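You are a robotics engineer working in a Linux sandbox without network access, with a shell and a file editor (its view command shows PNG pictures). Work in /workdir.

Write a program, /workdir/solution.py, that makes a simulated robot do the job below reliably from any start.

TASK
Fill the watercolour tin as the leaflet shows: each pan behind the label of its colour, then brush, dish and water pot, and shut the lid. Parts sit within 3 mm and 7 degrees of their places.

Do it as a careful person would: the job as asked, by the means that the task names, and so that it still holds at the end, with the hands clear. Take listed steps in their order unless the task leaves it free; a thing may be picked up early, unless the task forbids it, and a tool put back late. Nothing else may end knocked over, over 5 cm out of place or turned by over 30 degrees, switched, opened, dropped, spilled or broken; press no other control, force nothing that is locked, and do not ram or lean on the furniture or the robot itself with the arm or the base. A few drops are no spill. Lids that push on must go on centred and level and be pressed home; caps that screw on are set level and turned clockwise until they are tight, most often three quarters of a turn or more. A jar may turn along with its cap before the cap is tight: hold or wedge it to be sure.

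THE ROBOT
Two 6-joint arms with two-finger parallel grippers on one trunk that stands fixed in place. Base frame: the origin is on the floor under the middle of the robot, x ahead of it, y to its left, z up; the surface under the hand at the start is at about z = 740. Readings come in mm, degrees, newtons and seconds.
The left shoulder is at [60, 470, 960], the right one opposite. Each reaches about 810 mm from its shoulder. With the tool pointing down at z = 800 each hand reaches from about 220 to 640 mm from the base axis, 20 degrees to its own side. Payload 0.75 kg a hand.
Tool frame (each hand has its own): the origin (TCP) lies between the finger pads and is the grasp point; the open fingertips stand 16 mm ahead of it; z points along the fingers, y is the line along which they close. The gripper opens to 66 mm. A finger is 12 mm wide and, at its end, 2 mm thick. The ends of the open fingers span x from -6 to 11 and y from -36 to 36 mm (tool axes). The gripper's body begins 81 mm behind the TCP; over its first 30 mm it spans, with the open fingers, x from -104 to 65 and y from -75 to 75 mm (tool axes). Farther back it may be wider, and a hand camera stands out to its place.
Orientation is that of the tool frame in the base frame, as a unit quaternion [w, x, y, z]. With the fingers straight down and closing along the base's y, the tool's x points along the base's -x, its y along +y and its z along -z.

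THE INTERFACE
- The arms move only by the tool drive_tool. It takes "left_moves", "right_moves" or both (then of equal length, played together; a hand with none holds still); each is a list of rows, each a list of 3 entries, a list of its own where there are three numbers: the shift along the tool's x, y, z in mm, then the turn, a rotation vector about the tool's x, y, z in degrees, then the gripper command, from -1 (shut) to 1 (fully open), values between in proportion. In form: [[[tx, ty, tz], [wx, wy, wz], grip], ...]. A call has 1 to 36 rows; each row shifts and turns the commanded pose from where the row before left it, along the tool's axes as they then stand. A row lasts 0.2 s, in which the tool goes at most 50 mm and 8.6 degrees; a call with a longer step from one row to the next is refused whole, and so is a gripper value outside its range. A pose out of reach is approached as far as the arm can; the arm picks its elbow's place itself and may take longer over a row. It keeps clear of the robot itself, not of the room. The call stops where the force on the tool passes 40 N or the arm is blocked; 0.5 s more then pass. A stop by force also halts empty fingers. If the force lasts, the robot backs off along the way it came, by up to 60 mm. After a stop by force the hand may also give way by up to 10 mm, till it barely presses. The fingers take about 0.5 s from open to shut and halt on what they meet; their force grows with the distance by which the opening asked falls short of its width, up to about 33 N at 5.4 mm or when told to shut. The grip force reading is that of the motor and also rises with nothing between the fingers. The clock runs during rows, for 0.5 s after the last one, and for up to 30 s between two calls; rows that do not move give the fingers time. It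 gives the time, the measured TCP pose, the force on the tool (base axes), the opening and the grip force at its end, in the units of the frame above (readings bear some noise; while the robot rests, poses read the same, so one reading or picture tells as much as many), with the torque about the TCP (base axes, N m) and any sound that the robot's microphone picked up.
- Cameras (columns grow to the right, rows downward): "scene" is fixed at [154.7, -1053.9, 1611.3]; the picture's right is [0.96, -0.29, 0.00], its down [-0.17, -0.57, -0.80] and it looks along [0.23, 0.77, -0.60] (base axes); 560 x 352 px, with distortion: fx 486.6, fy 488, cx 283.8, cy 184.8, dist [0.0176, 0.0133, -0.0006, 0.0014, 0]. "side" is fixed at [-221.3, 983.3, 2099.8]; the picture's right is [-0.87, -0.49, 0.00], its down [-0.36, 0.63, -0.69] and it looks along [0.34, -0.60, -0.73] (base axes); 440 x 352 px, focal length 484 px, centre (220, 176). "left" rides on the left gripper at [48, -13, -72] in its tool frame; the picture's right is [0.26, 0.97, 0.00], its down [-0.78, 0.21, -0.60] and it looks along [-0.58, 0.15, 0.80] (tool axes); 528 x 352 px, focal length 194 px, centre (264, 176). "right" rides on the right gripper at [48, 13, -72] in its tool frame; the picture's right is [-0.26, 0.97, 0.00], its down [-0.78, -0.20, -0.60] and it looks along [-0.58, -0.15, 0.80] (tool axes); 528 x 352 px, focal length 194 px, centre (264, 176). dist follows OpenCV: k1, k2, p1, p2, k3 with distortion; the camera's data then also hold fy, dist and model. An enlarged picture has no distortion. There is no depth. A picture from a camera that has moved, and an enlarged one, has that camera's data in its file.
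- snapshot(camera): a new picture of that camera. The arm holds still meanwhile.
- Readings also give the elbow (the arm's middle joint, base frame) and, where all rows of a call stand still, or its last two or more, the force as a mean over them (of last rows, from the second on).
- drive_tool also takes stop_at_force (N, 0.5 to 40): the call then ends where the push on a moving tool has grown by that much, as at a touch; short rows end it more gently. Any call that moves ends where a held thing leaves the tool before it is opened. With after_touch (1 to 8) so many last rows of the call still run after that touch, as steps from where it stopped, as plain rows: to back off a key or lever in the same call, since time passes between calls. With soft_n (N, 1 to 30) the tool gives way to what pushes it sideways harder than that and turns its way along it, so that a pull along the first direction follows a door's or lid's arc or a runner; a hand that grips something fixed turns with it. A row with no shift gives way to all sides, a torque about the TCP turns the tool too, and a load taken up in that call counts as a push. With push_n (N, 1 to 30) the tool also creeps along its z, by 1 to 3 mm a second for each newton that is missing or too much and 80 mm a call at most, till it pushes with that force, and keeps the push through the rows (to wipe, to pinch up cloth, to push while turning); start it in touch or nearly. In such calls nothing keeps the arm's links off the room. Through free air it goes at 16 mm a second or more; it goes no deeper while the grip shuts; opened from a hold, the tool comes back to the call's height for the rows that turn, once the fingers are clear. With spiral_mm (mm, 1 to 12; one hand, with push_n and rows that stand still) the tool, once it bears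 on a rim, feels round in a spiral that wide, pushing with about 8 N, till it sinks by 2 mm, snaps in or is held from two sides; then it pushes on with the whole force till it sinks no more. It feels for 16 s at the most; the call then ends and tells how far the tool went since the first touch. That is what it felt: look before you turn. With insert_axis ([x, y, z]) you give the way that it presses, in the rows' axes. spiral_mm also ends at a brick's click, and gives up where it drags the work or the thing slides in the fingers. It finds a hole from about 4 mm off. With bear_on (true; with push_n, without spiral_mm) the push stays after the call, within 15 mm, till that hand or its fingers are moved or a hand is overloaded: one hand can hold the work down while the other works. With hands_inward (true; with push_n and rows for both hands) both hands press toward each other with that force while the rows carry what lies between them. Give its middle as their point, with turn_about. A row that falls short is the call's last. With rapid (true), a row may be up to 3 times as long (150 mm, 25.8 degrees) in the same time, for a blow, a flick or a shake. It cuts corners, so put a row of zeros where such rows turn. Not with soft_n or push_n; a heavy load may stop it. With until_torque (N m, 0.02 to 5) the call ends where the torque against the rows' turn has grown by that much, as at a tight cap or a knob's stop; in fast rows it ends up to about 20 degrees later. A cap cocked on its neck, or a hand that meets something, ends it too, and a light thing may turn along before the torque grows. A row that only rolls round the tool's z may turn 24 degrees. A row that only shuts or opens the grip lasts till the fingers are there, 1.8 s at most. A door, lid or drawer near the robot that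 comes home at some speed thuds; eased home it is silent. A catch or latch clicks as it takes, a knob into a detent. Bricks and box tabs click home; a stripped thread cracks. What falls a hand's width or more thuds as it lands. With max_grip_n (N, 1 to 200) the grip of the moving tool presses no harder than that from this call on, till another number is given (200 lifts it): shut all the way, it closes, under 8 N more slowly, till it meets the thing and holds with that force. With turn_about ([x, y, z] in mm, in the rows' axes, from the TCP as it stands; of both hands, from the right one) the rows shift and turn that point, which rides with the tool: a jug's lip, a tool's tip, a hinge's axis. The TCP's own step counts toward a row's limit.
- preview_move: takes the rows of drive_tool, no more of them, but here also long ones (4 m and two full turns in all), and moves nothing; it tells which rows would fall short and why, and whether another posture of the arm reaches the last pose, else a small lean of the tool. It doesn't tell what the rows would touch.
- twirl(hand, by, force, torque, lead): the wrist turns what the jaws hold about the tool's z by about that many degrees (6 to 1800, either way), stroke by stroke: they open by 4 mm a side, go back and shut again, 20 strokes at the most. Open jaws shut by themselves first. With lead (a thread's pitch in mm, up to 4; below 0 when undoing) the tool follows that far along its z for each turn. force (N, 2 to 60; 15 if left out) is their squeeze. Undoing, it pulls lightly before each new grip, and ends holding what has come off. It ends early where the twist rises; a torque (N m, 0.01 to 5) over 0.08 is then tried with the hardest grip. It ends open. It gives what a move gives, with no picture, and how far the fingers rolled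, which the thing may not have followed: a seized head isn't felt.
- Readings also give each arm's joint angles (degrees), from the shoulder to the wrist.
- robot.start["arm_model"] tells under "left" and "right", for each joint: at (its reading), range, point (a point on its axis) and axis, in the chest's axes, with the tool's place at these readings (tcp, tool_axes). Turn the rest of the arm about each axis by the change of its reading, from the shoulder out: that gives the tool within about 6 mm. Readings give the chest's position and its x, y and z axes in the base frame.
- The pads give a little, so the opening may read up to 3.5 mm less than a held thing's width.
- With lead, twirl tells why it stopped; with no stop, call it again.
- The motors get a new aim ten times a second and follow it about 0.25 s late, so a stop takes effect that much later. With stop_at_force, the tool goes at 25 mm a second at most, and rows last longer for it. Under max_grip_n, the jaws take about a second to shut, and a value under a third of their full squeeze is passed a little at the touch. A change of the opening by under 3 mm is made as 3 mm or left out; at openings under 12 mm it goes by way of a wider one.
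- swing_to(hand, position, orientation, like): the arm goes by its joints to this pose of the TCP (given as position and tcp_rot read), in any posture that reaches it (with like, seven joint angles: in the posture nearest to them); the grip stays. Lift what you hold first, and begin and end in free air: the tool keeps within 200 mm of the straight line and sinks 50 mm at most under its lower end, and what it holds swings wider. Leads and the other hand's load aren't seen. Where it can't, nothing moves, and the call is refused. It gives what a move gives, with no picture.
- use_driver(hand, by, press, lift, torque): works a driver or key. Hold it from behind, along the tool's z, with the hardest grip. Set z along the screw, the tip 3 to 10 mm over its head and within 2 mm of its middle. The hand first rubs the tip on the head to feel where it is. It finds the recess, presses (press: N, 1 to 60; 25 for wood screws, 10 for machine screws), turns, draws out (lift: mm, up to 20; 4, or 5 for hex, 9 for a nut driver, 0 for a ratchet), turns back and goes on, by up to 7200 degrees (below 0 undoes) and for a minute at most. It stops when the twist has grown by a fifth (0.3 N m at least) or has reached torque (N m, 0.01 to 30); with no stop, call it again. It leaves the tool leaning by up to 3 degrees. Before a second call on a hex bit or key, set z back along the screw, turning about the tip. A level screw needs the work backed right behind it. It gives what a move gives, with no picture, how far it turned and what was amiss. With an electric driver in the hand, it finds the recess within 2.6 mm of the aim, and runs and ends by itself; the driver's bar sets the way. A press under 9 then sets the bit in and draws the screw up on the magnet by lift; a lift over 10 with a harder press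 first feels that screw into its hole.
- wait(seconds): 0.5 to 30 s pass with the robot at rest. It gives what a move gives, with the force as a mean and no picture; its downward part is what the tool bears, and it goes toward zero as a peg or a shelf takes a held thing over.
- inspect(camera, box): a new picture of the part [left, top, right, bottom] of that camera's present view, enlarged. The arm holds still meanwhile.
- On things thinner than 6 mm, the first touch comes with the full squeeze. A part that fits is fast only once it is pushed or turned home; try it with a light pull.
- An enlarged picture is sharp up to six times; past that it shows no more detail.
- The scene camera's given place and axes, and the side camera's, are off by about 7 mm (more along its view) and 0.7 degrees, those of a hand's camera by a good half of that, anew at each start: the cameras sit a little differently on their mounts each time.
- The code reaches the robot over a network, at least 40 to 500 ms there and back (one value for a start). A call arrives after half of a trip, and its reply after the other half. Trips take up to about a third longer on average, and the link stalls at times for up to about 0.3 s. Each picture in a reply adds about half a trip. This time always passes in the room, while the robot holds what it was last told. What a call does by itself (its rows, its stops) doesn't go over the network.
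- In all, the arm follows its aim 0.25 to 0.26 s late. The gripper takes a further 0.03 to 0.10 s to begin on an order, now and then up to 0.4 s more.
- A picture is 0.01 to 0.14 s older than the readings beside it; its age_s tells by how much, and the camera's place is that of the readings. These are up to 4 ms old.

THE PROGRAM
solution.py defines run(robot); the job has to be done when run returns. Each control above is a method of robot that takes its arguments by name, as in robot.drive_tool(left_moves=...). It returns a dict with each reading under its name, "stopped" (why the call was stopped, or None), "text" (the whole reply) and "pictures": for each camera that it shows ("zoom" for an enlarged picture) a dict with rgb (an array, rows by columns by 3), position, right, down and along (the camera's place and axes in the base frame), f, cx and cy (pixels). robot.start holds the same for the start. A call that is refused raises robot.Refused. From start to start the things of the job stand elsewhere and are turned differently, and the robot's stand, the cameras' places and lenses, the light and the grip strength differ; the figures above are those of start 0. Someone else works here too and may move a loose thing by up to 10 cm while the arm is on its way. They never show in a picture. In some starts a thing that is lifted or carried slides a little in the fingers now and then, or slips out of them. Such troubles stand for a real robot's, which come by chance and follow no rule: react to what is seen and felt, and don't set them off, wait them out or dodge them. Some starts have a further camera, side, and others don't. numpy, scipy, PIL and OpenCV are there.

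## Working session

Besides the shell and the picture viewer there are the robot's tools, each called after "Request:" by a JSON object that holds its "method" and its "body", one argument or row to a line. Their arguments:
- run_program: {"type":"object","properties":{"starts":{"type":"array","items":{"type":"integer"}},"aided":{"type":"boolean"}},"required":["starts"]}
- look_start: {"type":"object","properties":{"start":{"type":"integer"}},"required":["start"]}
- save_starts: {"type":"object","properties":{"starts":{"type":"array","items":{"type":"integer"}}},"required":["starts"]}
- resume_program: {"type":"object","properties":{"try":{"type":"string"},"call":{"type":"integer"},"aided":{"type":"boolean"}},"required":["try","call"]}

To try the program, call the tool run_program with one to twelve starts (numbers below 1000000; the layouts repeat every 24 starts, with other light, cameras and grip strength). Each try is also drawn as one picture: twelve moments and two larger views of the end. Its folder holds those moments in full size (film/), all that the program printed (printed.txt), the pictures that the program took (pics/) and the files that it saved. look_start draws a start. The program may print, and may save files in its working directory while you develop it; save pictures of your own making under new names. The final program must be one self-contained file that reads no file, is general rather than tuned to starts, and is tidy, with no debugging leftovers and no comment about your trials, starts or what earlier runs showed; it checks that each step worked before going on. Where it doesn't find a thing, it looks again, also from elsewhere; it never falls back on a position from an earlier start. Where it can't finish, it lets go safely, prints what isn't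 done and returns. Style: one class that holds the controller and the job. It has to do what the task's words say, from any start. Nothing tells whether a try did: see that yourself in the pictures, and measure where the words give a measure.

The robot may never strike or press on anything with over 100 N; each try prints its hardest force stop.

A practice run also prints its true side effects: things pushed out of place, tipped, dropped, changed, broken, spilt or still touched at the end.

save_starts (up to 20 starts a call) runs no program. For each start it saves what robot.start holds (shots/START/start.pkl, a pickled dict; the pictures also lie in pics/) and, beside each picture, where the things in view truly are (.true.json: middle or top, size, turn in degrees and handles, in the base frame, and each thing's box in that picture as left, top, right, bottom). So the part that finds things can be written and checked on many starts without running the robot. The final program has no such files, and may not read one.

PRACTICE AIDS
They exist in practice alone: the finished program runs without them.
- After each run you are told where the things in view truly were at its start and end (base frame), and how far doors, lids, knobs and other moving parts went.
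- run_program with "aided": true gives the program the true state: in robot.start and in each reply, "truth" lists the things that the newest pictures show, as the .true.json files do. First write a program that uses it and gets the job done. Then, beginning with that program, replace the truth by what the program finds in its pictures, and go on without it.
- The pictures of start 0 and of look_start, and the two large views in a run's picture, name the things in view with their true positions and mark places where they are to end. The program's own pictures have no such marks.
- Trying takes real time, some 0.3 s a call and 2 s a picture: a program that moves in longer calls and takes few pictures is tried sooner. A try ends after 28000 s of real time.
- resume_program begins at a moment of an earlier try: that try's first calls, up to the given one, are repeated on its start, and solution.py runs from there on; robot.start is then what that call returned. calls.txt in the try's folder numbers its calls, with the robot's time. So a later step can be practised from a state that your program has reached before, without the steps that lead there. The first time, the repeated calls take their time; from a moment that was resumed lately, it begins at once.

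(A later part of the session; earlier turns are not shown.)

Request:
{"method": "run_program", "body": {
  "starts": [20,21,22,23,312,313,314,315,316,317,318,319],
  "aided": false
}}

```text
start 20: the program crashed; ended at 1016 s after 678 calls; force stops 0; side effects: none; picture: runs/059_start20/film.png
truly, at the start (base frame, mm): watercolour tin middle [517.0, -57.0, 747.0], turned -69.0 degrees; teal refill pan middle [365.0, 276.0, 756.0], turned -96.0 degrees; red refill pan middle [356.0, 192.0, 756.0], turned -96.0 degrees; white refill pan middle [427.0, 269.0, 756.0], turned -96.0 degrees; yellow refill pan middle [418.0, 186.0, 756.0], turned -96.0 degrees; brown refill pan middle [490.0, 279.0, 756.0], turned 26.0 degrees; pink refill pan middle [484.0, 158.0, 756.0], turned -150.0 degrees; blue refill pan middle [550.0, 256.0, 756.0], turned -96.0 degrees; orange refill pan middle [559.0, 167.0, 756.0], turned 150.0 degrees; green refill pan middle [450.0, -274.0, 756.0], turned -100.0 degrees; purple refill pan middle [436.0, -357.0, 756.0], turned -100.0 degrees; travel brush middle [628.0, -342.0, 760.0], turned -9.0 degrees; small blue dish middle [537.0, -289.0, 756.0], turned -100.0 degrees; little water pot middle [523.0, -372.0, 758.0], turned -100.0 degrees; pan board middle [453.0, 224.0, 744.0], turned -96.0 degrees; brush board middle [535.0, -331.0, 749.0], turned -100.0 degrees
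truly, at the end (base frame, mm): watercolour tin middle [517.0, -46.0, 747.0], turned -69.0 degrees; teal refill pan middle [498.0, 0.0, 751.0], turned -69.0 degrees; red refill pan middle [474.0, -63.0, 751.0], turned -69.0 degrees; white refill pan middle [552.0, -142.0, 751.0], turned -69.0 degrees; yellow refill pan middle [438.0, 32.0, 751.0], turned -69.0 degrees; brown refill pan middle [536.0, -93.0, 754.0], turned -67.0 degrees; pink refill pan middle [492.0, -110.0, 751.0], turned 111.0 degrees; blue refill pan middle [479.0, 48.0, 751.0], turned -68.0 degrees; orange refill pan middle [456.0, -16.0, 751.0], turned 111.0 degrees; green refill pan middle [516.0, -46.0, 751.0], turned -69.0 degrees; purple refill pan middle [510.0, -157.0, 751.0], turned 111.0 degrees; travel brush middle [544.0, 29.0, 753.0], turned -159.0 degrees; small blue dish middle [581.0, -67.0, 751.0], turned -69.0 degrees; little water pot middle [602.0, -120.0, 753.0], turned -78.0 degrees; watercolour tin lid middle [654.0, 6.0, 802.0], turned to 135.0 degrees (shut 0.0, open 135.0); brush board middle [535.0, -331.0, 749.0], turned -100.0 degrees
truly, parts that move: watercolour tin lid turns from 0 (shut) to 135 (open) degrees: 135 at the start, 134.9 to 135 on the way, 135 at the end
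red: it is not where it was
brown: the pan that was taken for it has another colour
Traceback (most recent call last):
  File "solution.py", line 1375, in run
    Job(robot).run()
    ~~~~~~~~~~~~~~^^
  File "solution.py", line 1365, in run
    if self.persist('filling', self.fill, lambda: self.full, 4):
       ~~~~~~~~~~~~^^^^^^^^^^^^^^^^^^^^^^^^^^^^^^^^^^^^^^^^^^^^
  File "solution.py", line 1324, in persist
    step()
    ~~~~^^
  File "solution.py", line 1357, in fill
    if not self.persist(part.name, lambda: self.install(part), lambda: part.seated, 14 - part.tries):
           ~~~~~~~~~~~~^^^^^^^^^^^^^^^^^^^^^^^^^^^^^^^^^^^^^^^^^^^^^^^^^^^^^^^^^^^^^^^^^^^^^^^^^^^^^
  File "solution.py", line 1324, in persist
    step()
    ~~~~^^
  File "solution.py", line 1357, in <lambda>
    if not self.persist(part.name, lambda: self.install(part), lambda: part.seated, 14 - part.tries):
                                           ~~~~~~~~~~~~^^^^^^
  File "solution.py", line 1346, in install
    self.fetch(part)
    ~~~~~~~~~~^^^^^^
  File "solution.py", line 1053, in fetch
    arm = self.take(part)
  File "solution.py", line 1031, in take
    self.confirm(arm, part, 6, 7, 4)
    ~~~~~~~~~~~~^^^^^^^^^^^^^^^^^^^^
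  File "solution.py", line 1093, in confirm
    self.name_things([SimpleNamespace(kind=PAN, pose=pose, colour=colour, trust=1.6, doubt=0)])
    ~~~~~~~~~~~~~~~~^^^^^^^^^^^^^^^^^^^^^^^^^^^^^^^^^^^^^^^^^^^^^^^^^^^^^^^^^^^^^^^^^^^^^^^^^^^
  File "solution.py", line 886, in name_things
    thing.colour = min(thing.colour, part.colour, key=np.min)
                   ~~~^^^^^^^^^^^^^^^^^^^^^^^^^^^^^^^^^^^^^^^
TypeError: '>' not supported between instances of 'float' and 'NoneType'

start 21: the program ran to its end; ended at 1148 s after 707 calls; force stops 0; side effects: none; picture: runs/059_start21/film.png
truly, at the start (base frame, mm): watercolour tin middle [535.0, -1.0, 747.0], turned -86.0 degrees; teal refill pan middle [373.0, 278.0, 756.0], turned 24.0 degrees; red refill pan middle [399.0, 206.0, 756.0], turned -81.0 degrees; white refill pan middle [447.0, 298.0, 756.0], turned -81.0 degrees; yellow refill pan middle [460.0, 216.0, 756.0], turned -81.0 degrees; brown refill pan middle [508.0, 308.0, 756.0], turned -81.0 degrees; pink refill pan middle [521.0, 225.0, 756.0], turned -81.0 degrees; blue refill pan middle [569.0, 318.0, 756.0], turned -81.0 degrees; orange refill pan middle [582.0, 235.0, 756.0], turned -81.0 degrees; green refill pan middle [388.0, -216.0, 756.0], turned -97.0 degrees; purple refill pan middle [365.0, -315.0, 756.0], turned 28.0 degrees; travel brush middle [568.0, -276.0, 760.0], turned -6.0 degrees; small blue dish middle [476.0, -227.0, 756.0], turned -97.0 degrees; little water pot middle [474.0, -317.0, 758.0], turned -57.0 degrees; pan board middle [484.0, 262.0, 744.0], turned -81.0 degrees; brush board middle [475.0, -269.0, 749.0], turned -97.0 degrees
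truly, at the end (base frame, mm): watercolour tin middle [538.0, -1.0, 747.0], turned -86.0 degrees; teal refill pan middle [533.0, 49.0, 751.0], turned -86.0 degrees; red refill pan middle [493.0, -4.0, 751.0], turned -86.0 degrees; white refill pan middle [545.0, -102.0, 751.0], turned -86.0 degrees; yellow refill pan middle [485.0, 97.0, 751.0], turned -85.0 degrees; brown refill pan middle [541.0, -51.0, 751.0], turned -86.0 degrees; pink refill pan middle [496.0, -54.0, 751.0], turned -86.0 degrees; blue refill pan middle [529.0, 100.0, 751.0], turned -86.0 degrees; orange refill pan middle [488.0, 46.0, 751.0], turned -86.0 degrees; green refill pan middle [537.0, -1.0, 751.0], turned -86.0 degrees; purple refill pan middle [500.0, -105.0, 751.0], turned 94.0 degrees; travel brush middle [586.0, 63.0, 753.0], turned 4.0 degrees; small blue dish middle [423.0, -40.0, 747.0], turned 94.0 degrees; little water pot middle [474.0, -317.0, 758.0], turned -57.0 degrees; folded yellow t-shirt middle [481.0, 561.0, 792.0], turned -90.0 degrees; folded yellow t-shirt middle [487.0, 555.0, 771.0], turned -89.0 degrees
truly, parts that move: watercolour tin lid turns from 0 (shut) to 135 (open) degrees: 135 at the start, 135 to 135 on the way, 135 at the end
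dish: no hand can take it
dish: no hand can take it
dish: no hand can take it
dish: no hand can take it
dish: no hand can take it
dish: no hand can take it
dish: no hand can take it
dish: no hand can take it
Not done: the lid is not shut. Not in place: dish, pot.

start 22: the program ran to its end; ended at 1137 s after 611 calls; force stops 0; side effects: none; picture: runs/059_start22/film.png
truly, at the start (base frame, mm): watercolour tin middle [480.0, 30.0, 747.0], turned -86.0 degrees; teal refill pan middle [414.0, 375.0, 756.0], turned -100.0 degrees; red refill pan middle [399.0, 293.0, 756.0], turned -100.0 degrees; white refill pan middle [485.0, 368.0, 756.0], turned 162.0 degrees; yellow refill pan middle [460.0, 282.0, 756.0], turned -100.0 degrees; brown refill pan middle [536.0, 353.0, 756.0], turned -100.0 degrees; pink refill pan middle [521.0, 271.0, 756.0], turned -100.0 degrees; blue refill pan middle [597.0, 342.0, 756.0], turned -100.0 degrees; orange refill pan middle [582.0, 260.0, 756.0], turned -100.0 degrees; green refill pan middle [407.0, -172.0, 756.0], turned -89.0 degrees; purple refill pan middle [406.0, -242.0, 756.0], turned 165.0 degrees; travel brush middle [593.0, -206.0, 760.0], turned 2.0 degrees; small blue dish middle [495.0, -171.0, 756.0], turned -89.0 degrees; little water pot middle [488.0, -228.0, 758.0], turned -151.0 degrees; pan board middle [498.0, 317.0, 744.0], turned -100.0 degrees; watercolour tin lid middle [626.0, 40.0, 802.0], turned to 135.0 degrees (shut 0.0, open 135.0)
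truly, at the end (base frame, mm): watercolour tin middle [481.0, 31.0, 747.0], turned -86.0 degrees; teal refill pan middle [477.0, 81.0, 751.0], turned -86.0 degrees; red refill pan middle [435.0, 28.0, 751.0], turned -86.0 degrees; white refill pan middle [487.0, -70.0, 751.0], turned 94.0 degrees; yellow refill pan middle [429.0, 129.0, 751.0], turned -86.0 degrees; brown refill pan middle [484.0, -20.0, 751.0], turned -86.0 degrees; pink refill pan middle [439.0, -23.0, 751.0], turned -86.0 degrees; blue refill pan middle [473.0, 132.0, 751.0], turned -86.0 degrees; orange refill pan middle [432.0, 78.0, 751.0], turned -86.0 degrees; green refill pan middle [481.0, 30.0, 751.0], turned -86.0 degrees; purple refill pan middle [442.0, -74.0, 751.0], turned -86.0 degrees; travel brush middle [529.0, 95.0, 753.0], turned 4.0 degrees; small blue dish middle [536.0, -8.0, 751.0], turned -87.0 degrees; little water pot middle [539.0, -65.0, 753.0], turned -177.0 degrees; folded yellow t-shirt middle [481.0, 611.0, 792.0], turned -90.0 degrees; folded yellow t-shirt middle [487.0, 605.0, 771.0], turned -89.0 degrees
truly, parts that move: watercolour tin lid turns from 0 (shut) to 135 (open) degrees: 135 at the start, -0 to 135 on the way, -0 at the end
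Done.

start 23: the program ran to its end; ended at 905 s after 542 calls; force stops 0; side effects: none; picture: runs/059_start23/film.png
truly, at the start (base frame, mm): watercolour tin middle [378.0, -113.0, 747.0], turned -86.0 degrees; teal refill pan middle [333.0, 186.0, 756.0], turned -62.0 degrees; red refill pan middle [355.0, 122.0, 756.0], turned -78.0 degrees; white refill pan middle [404.0, 204.0, 756.0], turned -73.0 degrees; yellow refill pan middle [416.0, 135.0, 756.0], turned -78.0 degrees; brown refill pan middle [459.0, 230.0, 756.0], turned -78.0 degrees; pink refill pan middle [477.0, 147.0, 756.0], turned -78.0 degrees; blue refill pan middle [520.0, 242.0, 756.0], turned -78.0 degrees; orange refill pan middle [528.0, 140.0, 756.0], turned -104.0 degrees; green refill pan middle [289.0, -322.0, 756.0], turned -98.0 degrees; purple refill pan middle [278.0, -406.0, 756.0], turned -98.0 degrees; travel brush middle [468.0, -383.0, 760.0], turned -7.0 degrees; small blue dish middle [376.0, -334.0, 756.0], turned -98.0 degrees; little water pot middle [365.0, -417.0, 758.0], turned -98.0 degrees; watercolour tin lid middle [523.0, -102.0, 802.0], turned to 135.0 degrees (shut 0.0, open 135.0); pan board middle [438.0, 182.0, 744.0], turned -78.0 degrees
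truly, at the end (base frame, mm): watercolour tin middle [380.0, -114.0, 747.0], turned -85.0 degrees; teal refill pan middle [375.0, -64.0, 751.0], turned -85.0 degrees; red refill pan middle [334.0, -118.0, 751.0], turned -86.0 degrees; white refill pan middle [387.0, -215.0, 751.0], turned -86.0 degrees; yellow refill pan middle [326.0, -16.0, 751.0], turned -85.0 degrees; brown refill pan middle [383.0, -164.0, 751.0], turned -85.0 degrees; pink refill pan middle [338.0, -168.0, 751.0], turned -85.0 degrees; blue refill pan middle [371.0, -13.0, 751.0], turned -85.0 degrees; orange refill pan middle [330.0, -67.0, 751.0], turned -85.0 degrees; green refill pan middle [379.0, -114.0, 751.0], turned -85.0 degrees; purple refill pan middle [342.0, -218.0, 751.0], turned -85.0 degrees; travel brush middle [427.0, -52.0, 753.0], turned 5.0 degrees; small blue dish middle [436.0, -151.0, 751.0], turned 95.0 degrees; little water pot middle [440.0, -208.0, 753.0], turned -93.0 degrees; folded yellow t-shirt middle [381.0, 461.0, 792.0], turned -90.0 degrees; folded yellow t-shirt middle [387.0, 455.0, 771.0], turned -89.0 degrees
truly, parts that move: watercolour tin lid turns from 0 (shut) to 135 (open) degrees: 135 at the start, -0 to 135 on the way, -0 at the end
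white: it is not where it was
Done.

start 312: the program ran to its end; ended at 1080 s after 604 calls; force stops 0; side effects: none; picture: runs/059_start312/film.png
truly, at the start (base frame, mm): watercolour tin middle [475.0, 2.0, 747.0], turned -72.0 degrees; teal refill pan middle [318.0, 314.0, 756.0], turned -94.0 degrees; red refill pan middle [312.0, 230.0, 756.0], turned -94.0 degrees; white refill pan middle [380.0, 310.0, 756.0], turned -94.0 degrees; yellow refill pan middle [374.0, 226.0, 756.0], turned -94.0 degrees; brown refill pan middle [441.0, 306.0, 756.0], turned -94.0 degrees; pink refill pan middle [436.0, 222.0, 756.0], turned -94.0 degrees; blue refill pan middle [521.0, 307.0, 756.0], turned -160.0 degrees; orange refill pan middle [498.0, 218.0, 756.0], turned -94.0 degrees; green refill pan middle [334.0, -222.0, 756.0], turned -96.0 degrees; purple refill pan middle [320.0, -294.0, 756.0], turned -7.0 degrees; travel brush middle [515.0, -279.0, 760.0], turned -5.0 degrees; small blue dish middle [421.0, -232.0, 756.0], turned -96.0 degrees; little water pot middle [413.0, -299.0, 758.0], turned 73.0 degrees; pan board middle [408.0, 266.0, 744.0], turned -94.0 degrees; brush board middle [422.0, -274.0, 749.0], turned -96.0 degrees
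truly, at the end (base frame, mm): watercolour tin middle [476.0, 1.0, 747.0], turned -72.0 degrees; teal refill pan middle [459.0, 49.0, 751.0], turned -72.0 degrees; red refill pan middle [432.0, -13.0, 751.0], turned -72.0 degrees; white refill pan middle [507.0, -95.0, 751.0], turned -72.0 degrees; yellow refill pan middle [401.0, 83.0, 751.0], turned -72.0 degrees; brown refill pan middle [491.0, -48.0, 751.0], turned -72.0 degrees; pink refill pan middle [448.0, -61.0, 751.0], turned -72.0 degrees; blue refill pan middle [443.0, 97.0, 751.0], turned 108.0 degrees; orange refill pan middle [416.0, 35.0, 751.0], turned -72.0 degrees; green refill pan middle [475.0, 1.0, 751.0], turned -72.0 degrees; purple refill pan middle [464.0, -109.0, 751.0], turned 108.0 degrees; travel brush middle [507.0, 75.0, 753.0], turned 18.0 degrees; small blue dish middle [539.0, -22.0, 751.0], turned -72.0 degrees; little water pot middle [557.0, -76.0, 753.0], turned 91.0 degrees; folded yellow t-shirt middle [431.0, 561.0, 792.0], turned -90.0 degrees; folded yellow t-shirt middle [437.0, 555.0, 771.0], turned -89.0 degrees
truly, parts that move: watercolour tin lid turns from 0 (shut) to 135 (open) degrees: 135 at the start, -0 to 135 on the way, -0 at the end
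green: it is not where it was
Done.

start 313: the program ran to its end; ended at 883 s after 534 calls; force stops 0; side effects: none; picture: runs/059_start313/film.png
truly, at the start (base frame, mm): watercolour tin middle [413.0, -17.0, 747.0], turned -86.0 degrees; teal refill pan middle [290.0, 318.0, 756.0], turned -88.0 degrees; red refill pan middle [282.0, 216.0, 756.0], turned -62.0 degrees; white refill pan middle [352.0, 320.0, 756.0], turned -88.0 degrees; yellow refill pan middle [355.0, 236.0, 756.0], turned -88.0 degrees; brown refill pan middle [414.0, 322.0, 756.0], turned -88.0 degrees; pink refill pan middle [417.0, 238.0, 756.0], turned -88.0 degrees; blue refill pan middle [476.0, 324.0, 756.0], turned -88.0 degrees; orange refill pan middle [479.0, 240.0, 756.0], turned -88.0 degrees; green refill pan middle [305.0, -217.0, 756.0], turned -92.0 degrees; purple refill pan middle [304.0, -314.0, 756.0], turned 69.0 degrees; travel brush middle [490.0, -260.0, 760.0], turned -1.0 degrees; small blue dish middle [393.0, -220.0, 756.0], turned -92.0 degrees; little water pot middle [397.0, -318.0, 758.0], turned 117.0 degrees; pan board middle [385.0, 279.0, 744.0], turned -88.0 degrees; brush board middle [397.0, -262.0, 749.0], turned -92.0 degrees
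truly, at the end (base frame, mm): watercolour tin middle [413.0, -12.0, 747.0], turned -86.0 degrees; teal refill pan middle [409.0, 38.0, 751.0], turned -86.0 degrees; red refill pan middle [367.0, -15.0, 751.0], turned -86.0 degrees; white refill pan middle [420.0, -114.0, 751.0], turned -86.0 degrees; yellow refill pan middle [359.0, 86.0, 751.0], turned -86.0 degrees; brown refill pan middle [416.0, -63.0, 751.0], turned -86.0 degrees; pink refill pan middle [371.0, -67.0, 751.0], turned -86.0 degrees; blue refill pan middle [405.0, 89.0, 751.0], turned -86.0 degrees; orange refill pan middle [363.0, 34.0, 751.0], turned -86.0 degrees; green refill pan middle [412.0, -13.0, 751.0], turned -86.0 degrees; purple refill pan middle [375.0, -116.0, 751.0], turned 94.0 degrees; travel brush middle [461.0, 51.0, 753.0], turned 4.0 degrees; small blue dish middle [469.0, -50.0, 751.0], turned -86.0 degrees; little water pot middle [473.0, -107.0, 753.0], turned 92.0 degrees; folded yellow t-shirt middle [381.0, 561.0, 792.0], turned -90.0 degrees; folded yellow t-shirt middle [387.0, 555.0, 771.0], turned -89.0 degrees
truly, parts that move: watercolour tin lid turns from 0 (shut) to 135 (open) degrees: 135 at the start, -0 to 135 on the way, -0 at the end
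yellow: the fingers did not get down beside it
Done.

start 314: the program ran to its end; ended at 817 s after 569 calls; force stops 0; side effects: none; picture: runs/059_start314/film.png
truly, at the start (base frame, mm): watercolour tin middle [435.0, 37.0, 747.0], turned -86.0 degrees; teal refill pan middle [351.0, 364.0, 756.0], turned -89.0 degrees; red refill pan middle [352.0, 280.0, 756.0], turned -89.0 degrees; white refill pan middle [413.0, 365.0, 756.0], turned -89.0 degrees; yellow refill pan middle [414.0, 281.0, 756.0], turned -89.0 degrees; brown refill pan middle [475.0, 366.0, 756.0], turned -89.0 degrees; pink refill pan middle [476.0, 282.0, 756.0], turned -89.0 degrees; blue refill pan middle [537.0, 367.0, 756.0], turned -89.0 degrees; orange refill pan middle [538.0, 283.0, 756.0], turned -89.0 degrees; green refill pan middle [308.0, -180.0, 756.0], turned 43.0 degrees; purple refill pan middle [328.0, -274.0, 756.0], turned -70.0 degrees; travel brush middle [497.0, -202.0, 760.0], turned 11.0 degrees; small blue dish middle [409.0, -167.0, 756.0], turned -86.0 degrees; little water pot middle [409.0, -265.0, 758.0], turned -80.0 degrees; pan board middle [444.0, 323.0, 744.0], turned -89.0 degrees; brush board middle [407.0, -223.0, 749.0], turned -80.0 degrees
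truly, at the end (base frame, mm): watercolour tin middle [438.0, 36.0, 747.0], turned -87.0 degrees; teal refill pan middle [433.0, 87.0, 751.0], turned -87.0 degrees; red refill pan middle [392.0, 32.0, 751.0], turned -87.0 degrees; white refill pan middle [443.0, -65.0, 751.0], turned -86.0 degrees; yellow refill pan middle [386.0, 134.0, 751.0], turned -86.0 degrees; brown refill pan middle [439.0, -16.0, 751.0], turned -86.0 degrees; pink refill pan middle [395.0, -18.0, 751.0], turned -86.0 degrees; blue refill pan middle [430.0, 137.0, 751.0], turned -87.0 degrees; orange refill pan middle [389.0, 84.0, 751.0], turned 93.0 degrees; green refill pan middle [437.0, 35.0, 751.0], turned 94.0 degrees; purple refill pan middle [399.0, -68.0, 751.0], turned -86.0 degrees; travel brush middle [487.0, 98.0, 753.0], turned 4.0 degrees; small blue dish middle [493.0, -3.0, 751.0], turned -86.0 degrees; little water pot middle [497.0, -59.0, 753.0], turned -104.0 degrees; folded yellow t-shirt middle [431.0, 611.0, 792.0], turned -90.0 degrees; folded yellow t-shirt middle [437.0, 605.0, 771.0], turned -89.0 degrees
truly, parts that move: watercolour tin lid turns from 0 (shut) to 135 (open) degrees: 135 at the start, -0 to 135 on the way, -0 at the end
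white: it is not where it was
Done.

start 315: the program ran to its end; ended at 967 s after 527 calls; force stops 0; side effects: none; picture: runs/059_start315/film.png
truly, at the start (base frame, mm): watercolour tin middle [425.0, -3.0, 747.0], turned -100.0 degrees; teal refill pan middle [393.0, 298.0, 756.0], turned -87.0 degrees; red refill pan middle [398.0, 214.0, 756.0], turned -87.0 degrees; white refill pan middle [446.0, 299.0, 756.0], turned 98.0 degrees; yellow refill pan middle [460.0, 218.0, 756.0], turned -87.0 degrees; brown refill pan middle [517.0, 305.0, 756.0], turned -87.0 degrees; pink refill pan middle [522.0, 221.0, 756.0], turned -87.0 degrees; blue refill pan middle [579.0, 309.0, 756.0], turned -87.0 degrees; orange refill pan middle [580.0, 242.0, 756.0], turned 10.0 degrees; green refill pan middle [373.0, -216.0, 756.0], turned -93.0 degrees; purple refill pan middle [369.0, -300.0, 756.0], turned -93.0 degrees; travel brush middle [557.0, -262.0, 760.0], turned -2.0 degrees; small blue dish middle [471.0, -208.0, 756.0], turned 155.0 degrees; little water pot middle [457.0, -304.0, 758.0], turned -93.0 degrees; brush board middle [464.0, -263.0, 749.0], turned -93.0 degrees; watercolour tin lid middle [569.0, -30.0, 802.0], turned to 135.0 degrees (shut 0.0, open 135.0)
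truly, at the end (base frame, mm): watercolour tin middle [427.0, -3.0, 747.0], turned -100.0 degrees; teal refill pan middle [435.0, 47.0, 751.0], turned -100.0 degrees; red refill pan middle [381.0, 5.0, 751.0], turned -100.0 degrees; white refill pan middle [407.0, -102.0, 751.0], turned 79.0 degrees; yellow refill pan middle [399.0, 105.0, 751.0], turned -100.0 degrees; brown refill pan middle [416.0, -53.0, 751.0], turned -101.0 degrees; pink refill pan middle [372.0, -45.0, 751.0], turned -100.0 degrees; blue refill pan middle [444.0, 97.0, 751.0], turned -100.0 degrees; orange refill pan middle [390.0, 55.0, 751.0], turned 80.0 degrees; green refill pan middle [426.0, -2.0, 751.0], turned -100.0 degrees; purple refill pan middle [363.0, -94.0, 751.0], turned -100.0 degrees; travel brush middle [488.0, 47.0, 753.0], turned 169.0 degrees; small blue dish middle [470.0, -53.0, 751.0], turned 80.0 degrees; little water pot middle [460.0, -109.0, 753.0], turned -132.0 degrees; folded yellow t-shirt middle [431.0, 561.0, 792.0], turned -90.0 degrees; folded yellow t-shirt middle [437.0, 555.0, 771.0], turned -89.0 degrees
truly, parts that move: watercolour tin lid turns from 0 (shut) to 135 (open) degrees: 135 at the start, -0 to 135 on the way, -0 at the end
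Done.

start 316: the program ran to its end; ended at 875 s after 575 calls; force stops 0; side effects: none; picture: runs/059_start316/film.png
truly, at the start (base frame, mm): watercolour tin middle [435.0, -159.0, 747.0], turned -88.0 degrees; teal refill pan middle [317.0, 168.0, 756.0], turned -55.0 degrees; red refill pan middle [312.0, 84.0, 756.0], turned -103.0 degrees; white refill pan middle [392.0, 152.0, 756.0], turned -103.0 degrees; yellow refill pan middle [373.0, 70.0, 756.0], turned -103.0 degrees; brown refill pan middle [452.0, 137.0, 756.0], turned -103.0 degrees; pink refill pan middle [433.0, 56.0, 756.0], turned -103.0 degrees; blue refill pan middle [527.0, 131.0, 756.0], turned -53.0 degrees; orange refill pan middle [493.0, 42.0, 756.0], turned -103.0 degrees; green refill pan middle [391.0, -366.0, 756.0], turned -93.0 degrees; purple refill pan middle [386.0, -449.0, 756.0], turned -93.0 degrees; travel brush middle [574.0, -412.0, 760.0], turned -2.0 degrees; small blue dish middle [479.0, -370.0, 756.0], turned -93.0 degrees; little water pot middle [461.0, -438.0, 758.0], turned -100.0 degrees; pan board middle [412.0, 104.0, 744.0], turned -103.0 degrees; brush board middle [481.0, -412.0, 749.0], turned -93.0 degrees
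truly, at the end (base frame, mm): watercolour tin middle [439.0, -157.0, 747.0], turned -88.0 degrees; teal refill pan middle [435.0, -106.0, 751.0], turned -87.0 degrees; red refill pan middle [393.0, -158.0, 751.0], turned -88.0 degrees; white refill pan middle [442.0, -258.0, 751.0], turned 92.0 degrees; yellow refill pan middle [389.0, -58.0, 751.0], turned -88.0 degrees; brown refill pan middle [440.0, -207.0, 751.0], turned -87.0 degrees; pink refill pan middle [395.0, -209.0, 751.0], turned -88.0 degrees; blue refill pan middle [433.0, -56.0, 751.0], turned -88.0 degrees; orange refill pan middle [391.0, -108.0, 751.0], turned -88.0 degrees; green refill pan middle [437.0, -156.0, 751.0], turned -87.0 degrees; purple refill pan middle [397.0, -260.0, 751.0], turned -88.0 degrees; travel brush middle [488.0, -95.0, 753.0], turned 3.0 degrees; small blue dish middle [493.0, -196.0, 751.0], turned 92.0 degrees; little water pot middle [496.0, -253.0, 753.0], turned -98.0 degrees; folded yellow t-shirt middle [431.0, 411.0, 792.0], turned -90.0 degrees; folded yellow t-shirt middle [437.0, 405.0, 771.0], turned -89.0 degrees
truly, parts that move: watercolour tin lid turns from 0 (shut) to 135 (open) degrees: 135 at the start, -0 to 135 on the way, -0 at the end
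Done.

start 317: the program ran to its end; ended at 1100 s after 610 calls; force stops 0; side effects: none; picture: runs/059_start317/film.png
truly, at the start (base frame, mm): watercolour tin middle [496.0, -10.0, 747.0], turned -85.0 degrees; teal refill pan middle [314.0, 281.0, 756.0], turned -77.0 degrees; red refill pan middle [334.0, 199.0, 756.0], turned -77.0 degrees; white refill pan middle [365.0, 312.0, 756.0], turned 3.0 degrees; yellow refill pan middle [394.0, 214.0, 756.0], turned -77.0 degrees; brown refill pan middle [435.0, 310.0, 756.0], turned -77.0 degrees; pink refill pan middle [454.0, 228.0, 756.0], turned -77.0 degrees; blue refill pan middle [495.0, 324.0, 756.0], turned -77.0 degrees; orange refill pan middle [515.0, 243.0, 756.0], turned -77.0 degrees; green refill pan middle [354.0, -222.0, 756.0], turned -176.0 degrees; purple refill pan middle [371.0, -321.0, 756.0], turned -90.0 degrees; travel brush middle [557.0, -273.0, 760.0], turned 1.0 degrees; small blue dish middle [458.0, -237.0, 756.0], turned -90.0 degrees; little water pot middle [459.0, -321.0, 758.0], turned -90.0 degrees; brush board middle [464.0, -279.0, 749.0], turned -90.0 degrees; pan board middle [415.0, 262.0, 744.0], turned -77.0 degrees
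truly, at the end (base frame, mm): watercolour tin middle [498.0, -9.0, 747.0], turned -85.0 degrees; teal refill pan middle [493.0, 42.0, 751.0], turned -85.0 degrees; red refill pan middle [452.0, -13.0, 751.0], turned -85.0 degrees; white refill pan middle [505.0, -110.0, 751.0], turned -85.0 degrees; yellow refill pan middle [443.0, 89.0, 751.0], turned -86.0 degrees; brown refill pan middle [501.0, -59.0, 751.0], turned -85.0 degrees; pink refill pan middle [455.0, -63.0, 751.0], turned -86.0 degrees; blue refill pan middle [489.0, 92.0, 751.0], turned -85.0 degrees; orange refill pan middle [448.0, 38.0, 751.0], turned -86.0 degrees; green refill pan middle [497.0, -9.0, 751.0], turned -86.0 degrees; purple refill pan middle [460.0, -113.0, 751.0], turned -85.0 degrees; travel brush middle [545.0, 54.0, 753.0], turned 5.0 degrees; small blue dish middle [554.0, -46.0, 751.0], turned -85.0 degrees; little water pot middle [558.0, -104.0, 753.0], turned -115.0 degrees; folded yellow t-shirt middle [431.0, 561.0, 792.0], turned -90.0 degrees; folded yellow t-shirt middle [437.0, 555.0, 771.0], turned -89.0 degrees
truly, parts that move: watercolour tin lid turns from 0 (shut) to 135 (open) degrees: 135 at the start, -0 to 135 on the way, -0 at the end
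Done.

start 318: the program ran to its end; ended at 1074 s after 599 calls; force stops 0; side effects: none; picture: runs/059_start318/film.png
truly, at the start (base frame, mm): watercolour tin middle [485.0, 0.0, 747.0], turned -105.0 degrees; teal refill pan middle [318.0, 314.0, 756.0], turned -90.0 degrees; red refill pan middle [318.0, 230.0, 756.0], turned -90.0 degrees; white refill pan middle [380.0, 314.0, 756.0], turned -90.0 degrees; yellow refill pan middle [380.0, 230.0, 756.0], turned -90.0 degrees; brown refill pan middle [442.0, 314.0, 756.0], turned -90.0 degrees; pink refill pan middle [442.0, 230.0, 756.0], turned -90.0 degrees; blue refill pan middle [504.0, 314.0, 756.0], turned -90.0 degrees; orange refill pan middle [500.0, 214.0, 756.0], turned 132.0 degrees; green refill pan middle [351.0, -229.0, 756.0], turned -87.0 degrees; purple refill pan middle [356.0, -312.0, 756.0], turned -87.0 degrees; travel brush middle [538.0, -254.0, 760.0], turned 5.0 degrees; small blue dish middle [456.0, -240.0, 756.0], turned 157.0 degrees; little water pot middle [444.0, -307.0, 758.0], turned -87.0 degrees; brush board middle [446.0, -265.0, 749.0], turned -87.0 degrees; pan board middle [411.0, 272.0, 744.0], turned -90.0 degrees
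truly, at the end (base frame, mm): watercolour tin middle [490.0, 0.0, 747.0], turned -106.0 degrees; teal refill pan middle [502.0, 50.0, 751.0], turned -106.0 degrees; red refill pan middle [445.0, 13.0, 751.0], turned -106.0 degrees; white refill pan middle [461.0, -97.0, 751.0], turned -106.0 degrees; yellow refill pan middle [473.0, 110.0, 751.0], turned -106.0 degrees; brown refill pan middle [475.0, -48.0, 751.0], turned -106.0 degrees; pink refill pan middle [432.0, -36.0, 751.0], turned -106.0 degrees; blue refill pan middle [515.0, 98.0, 751.0], turned -106.0 degrees; orange refill pan middle [459.0, 61.0, 751.0], turned 74.0 degrees; green refill pan middle [489.0, 1.0, 751.0], turned -106.0 degrees; purple refill pan middle [419.0, -85.0, 751.0], turned -106.0 degrees; travel brush middle [556.0, 44.0, 753.0], turned -15.0 degrees; small blue dish middle [529.0, -54.0, 751.0], turned -106.0 degrees; little water pot middle [514.0, -109.0, 753.0], turned -131.0 degrees; folded yellow t-shirt middle [431.0, 561.0, 792.0], turned -90.0 degrees; folded yellow t-shirt middle [437.0, 555.0, 771.0], turned -89.0 degrees
truly, parts that move: watercolour tin lid turns from 0 (shut) to 135 (open) degrees: 135 at the start, -0 to 135 on the way, -0 at the end
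Done.

start 319: the program ran to its end; ended at 942 s after 595 calls; force stops 0; side effects: none; picture: runs/059_start319/film.png
truly, at the start (base frame, mm): watercolour tin middle [480.0, -5.0, 747.0], turned -95.0 degrees; teal refill pan middle [432.0, 316.0, 756.0], turned -97.0 degrees; red refill pan middle [422.0, 233.0, 756.0], turned -97.0 degrees; white refill pan middle [493.0, 309.0, 756.0], turned -97.0 degrees; yellow refill pan middle [484.0, 226.0, 756.0], turned -97.0 degrees; brown refill pan middle [555.0, 302.0, 756.0], turned -97.0 degrees; pink refill pan middle [545.0, 218.0, 756.0], turned -97.0 degrees; blue refill pan middle [621.0, 277.0, 756.0], turned -59.0 degrees; orange refill pan middle [607.0, 211.0, 756.0], turned -97.0 degrees; green refill pan middle [457.0, -209.0, 756.0], turned 41.0 degrees; purple refill pan middle [451.0, -322.0, 756.0], turned 175.0 degrees; travel brush middle [627.0, -272.0, 760.0], turned -3.0 degrees; small blue dish middle [532.0, -228.0, 756.0], turned -94.0 degrees; little water pot middle [526.0, -312.0, 758.0], turned -94.0 degrees; pan board middle [519.0, 264.0, 744.0], turned -97.0 degrees; brush board middle [534.0, -271.0, 749.0], turned -94.0 degrees
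truly, at the end (base frame, mm): watercolour tin middle [487.0, -5.0, 747.0], turned -95.0 degrees; teal refill pan middle [490.0, 45.0, 751.0], turned -95.0 degrees; red refill pan middle [441.0, -2.0, 751.0], turned -95.0 degrees; white refill pan middle [477.0, -106.0, 751.0], turned -95.0 degrees; yellow refill pan middle [449.0, 99.0, 751.0], turned -95.0 degrees; brown refill pan middle [481.0, -56.0, 751.0], turned -95.0 degrees; pink refill pan middle [437.0, -52.0, 751.0], turned -95.0 degrees; blue refill pan middle [494.0, 96.0, 751.0], turned -95.0 degrees; orange refill pan middle [444.0, 49.0, 751.0], turned -95.0 degrees; green refill pan middle [486.0, -5.0, 751.0], turned 85.0 degrees; purple refill pan middle [432.0, -102.0, 751.0], turned -95.0 degrees; travel brush middle [543.0, 50.0, 753.0], turned -5.0 degrees; small blue dish middle [535.0, -51.0, 751.0], turned -95.0 degrees; little water pot middle [530.0, -108.0, 753.0], turned -128.0 degrees; folded yellow t-shirt middle [481.0, 561.0, 792.0], turned -90.0 degrees; folded yellow t-shirt middle [487.0, 555.0, 771.0], turned -89.0 degrees
truly, parts that move: watercolour tin lid turns from 0 (shut) to 135 (open) degrees: 135 at the start, -0 to 135 on the way, -0 at the end
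Done.
```

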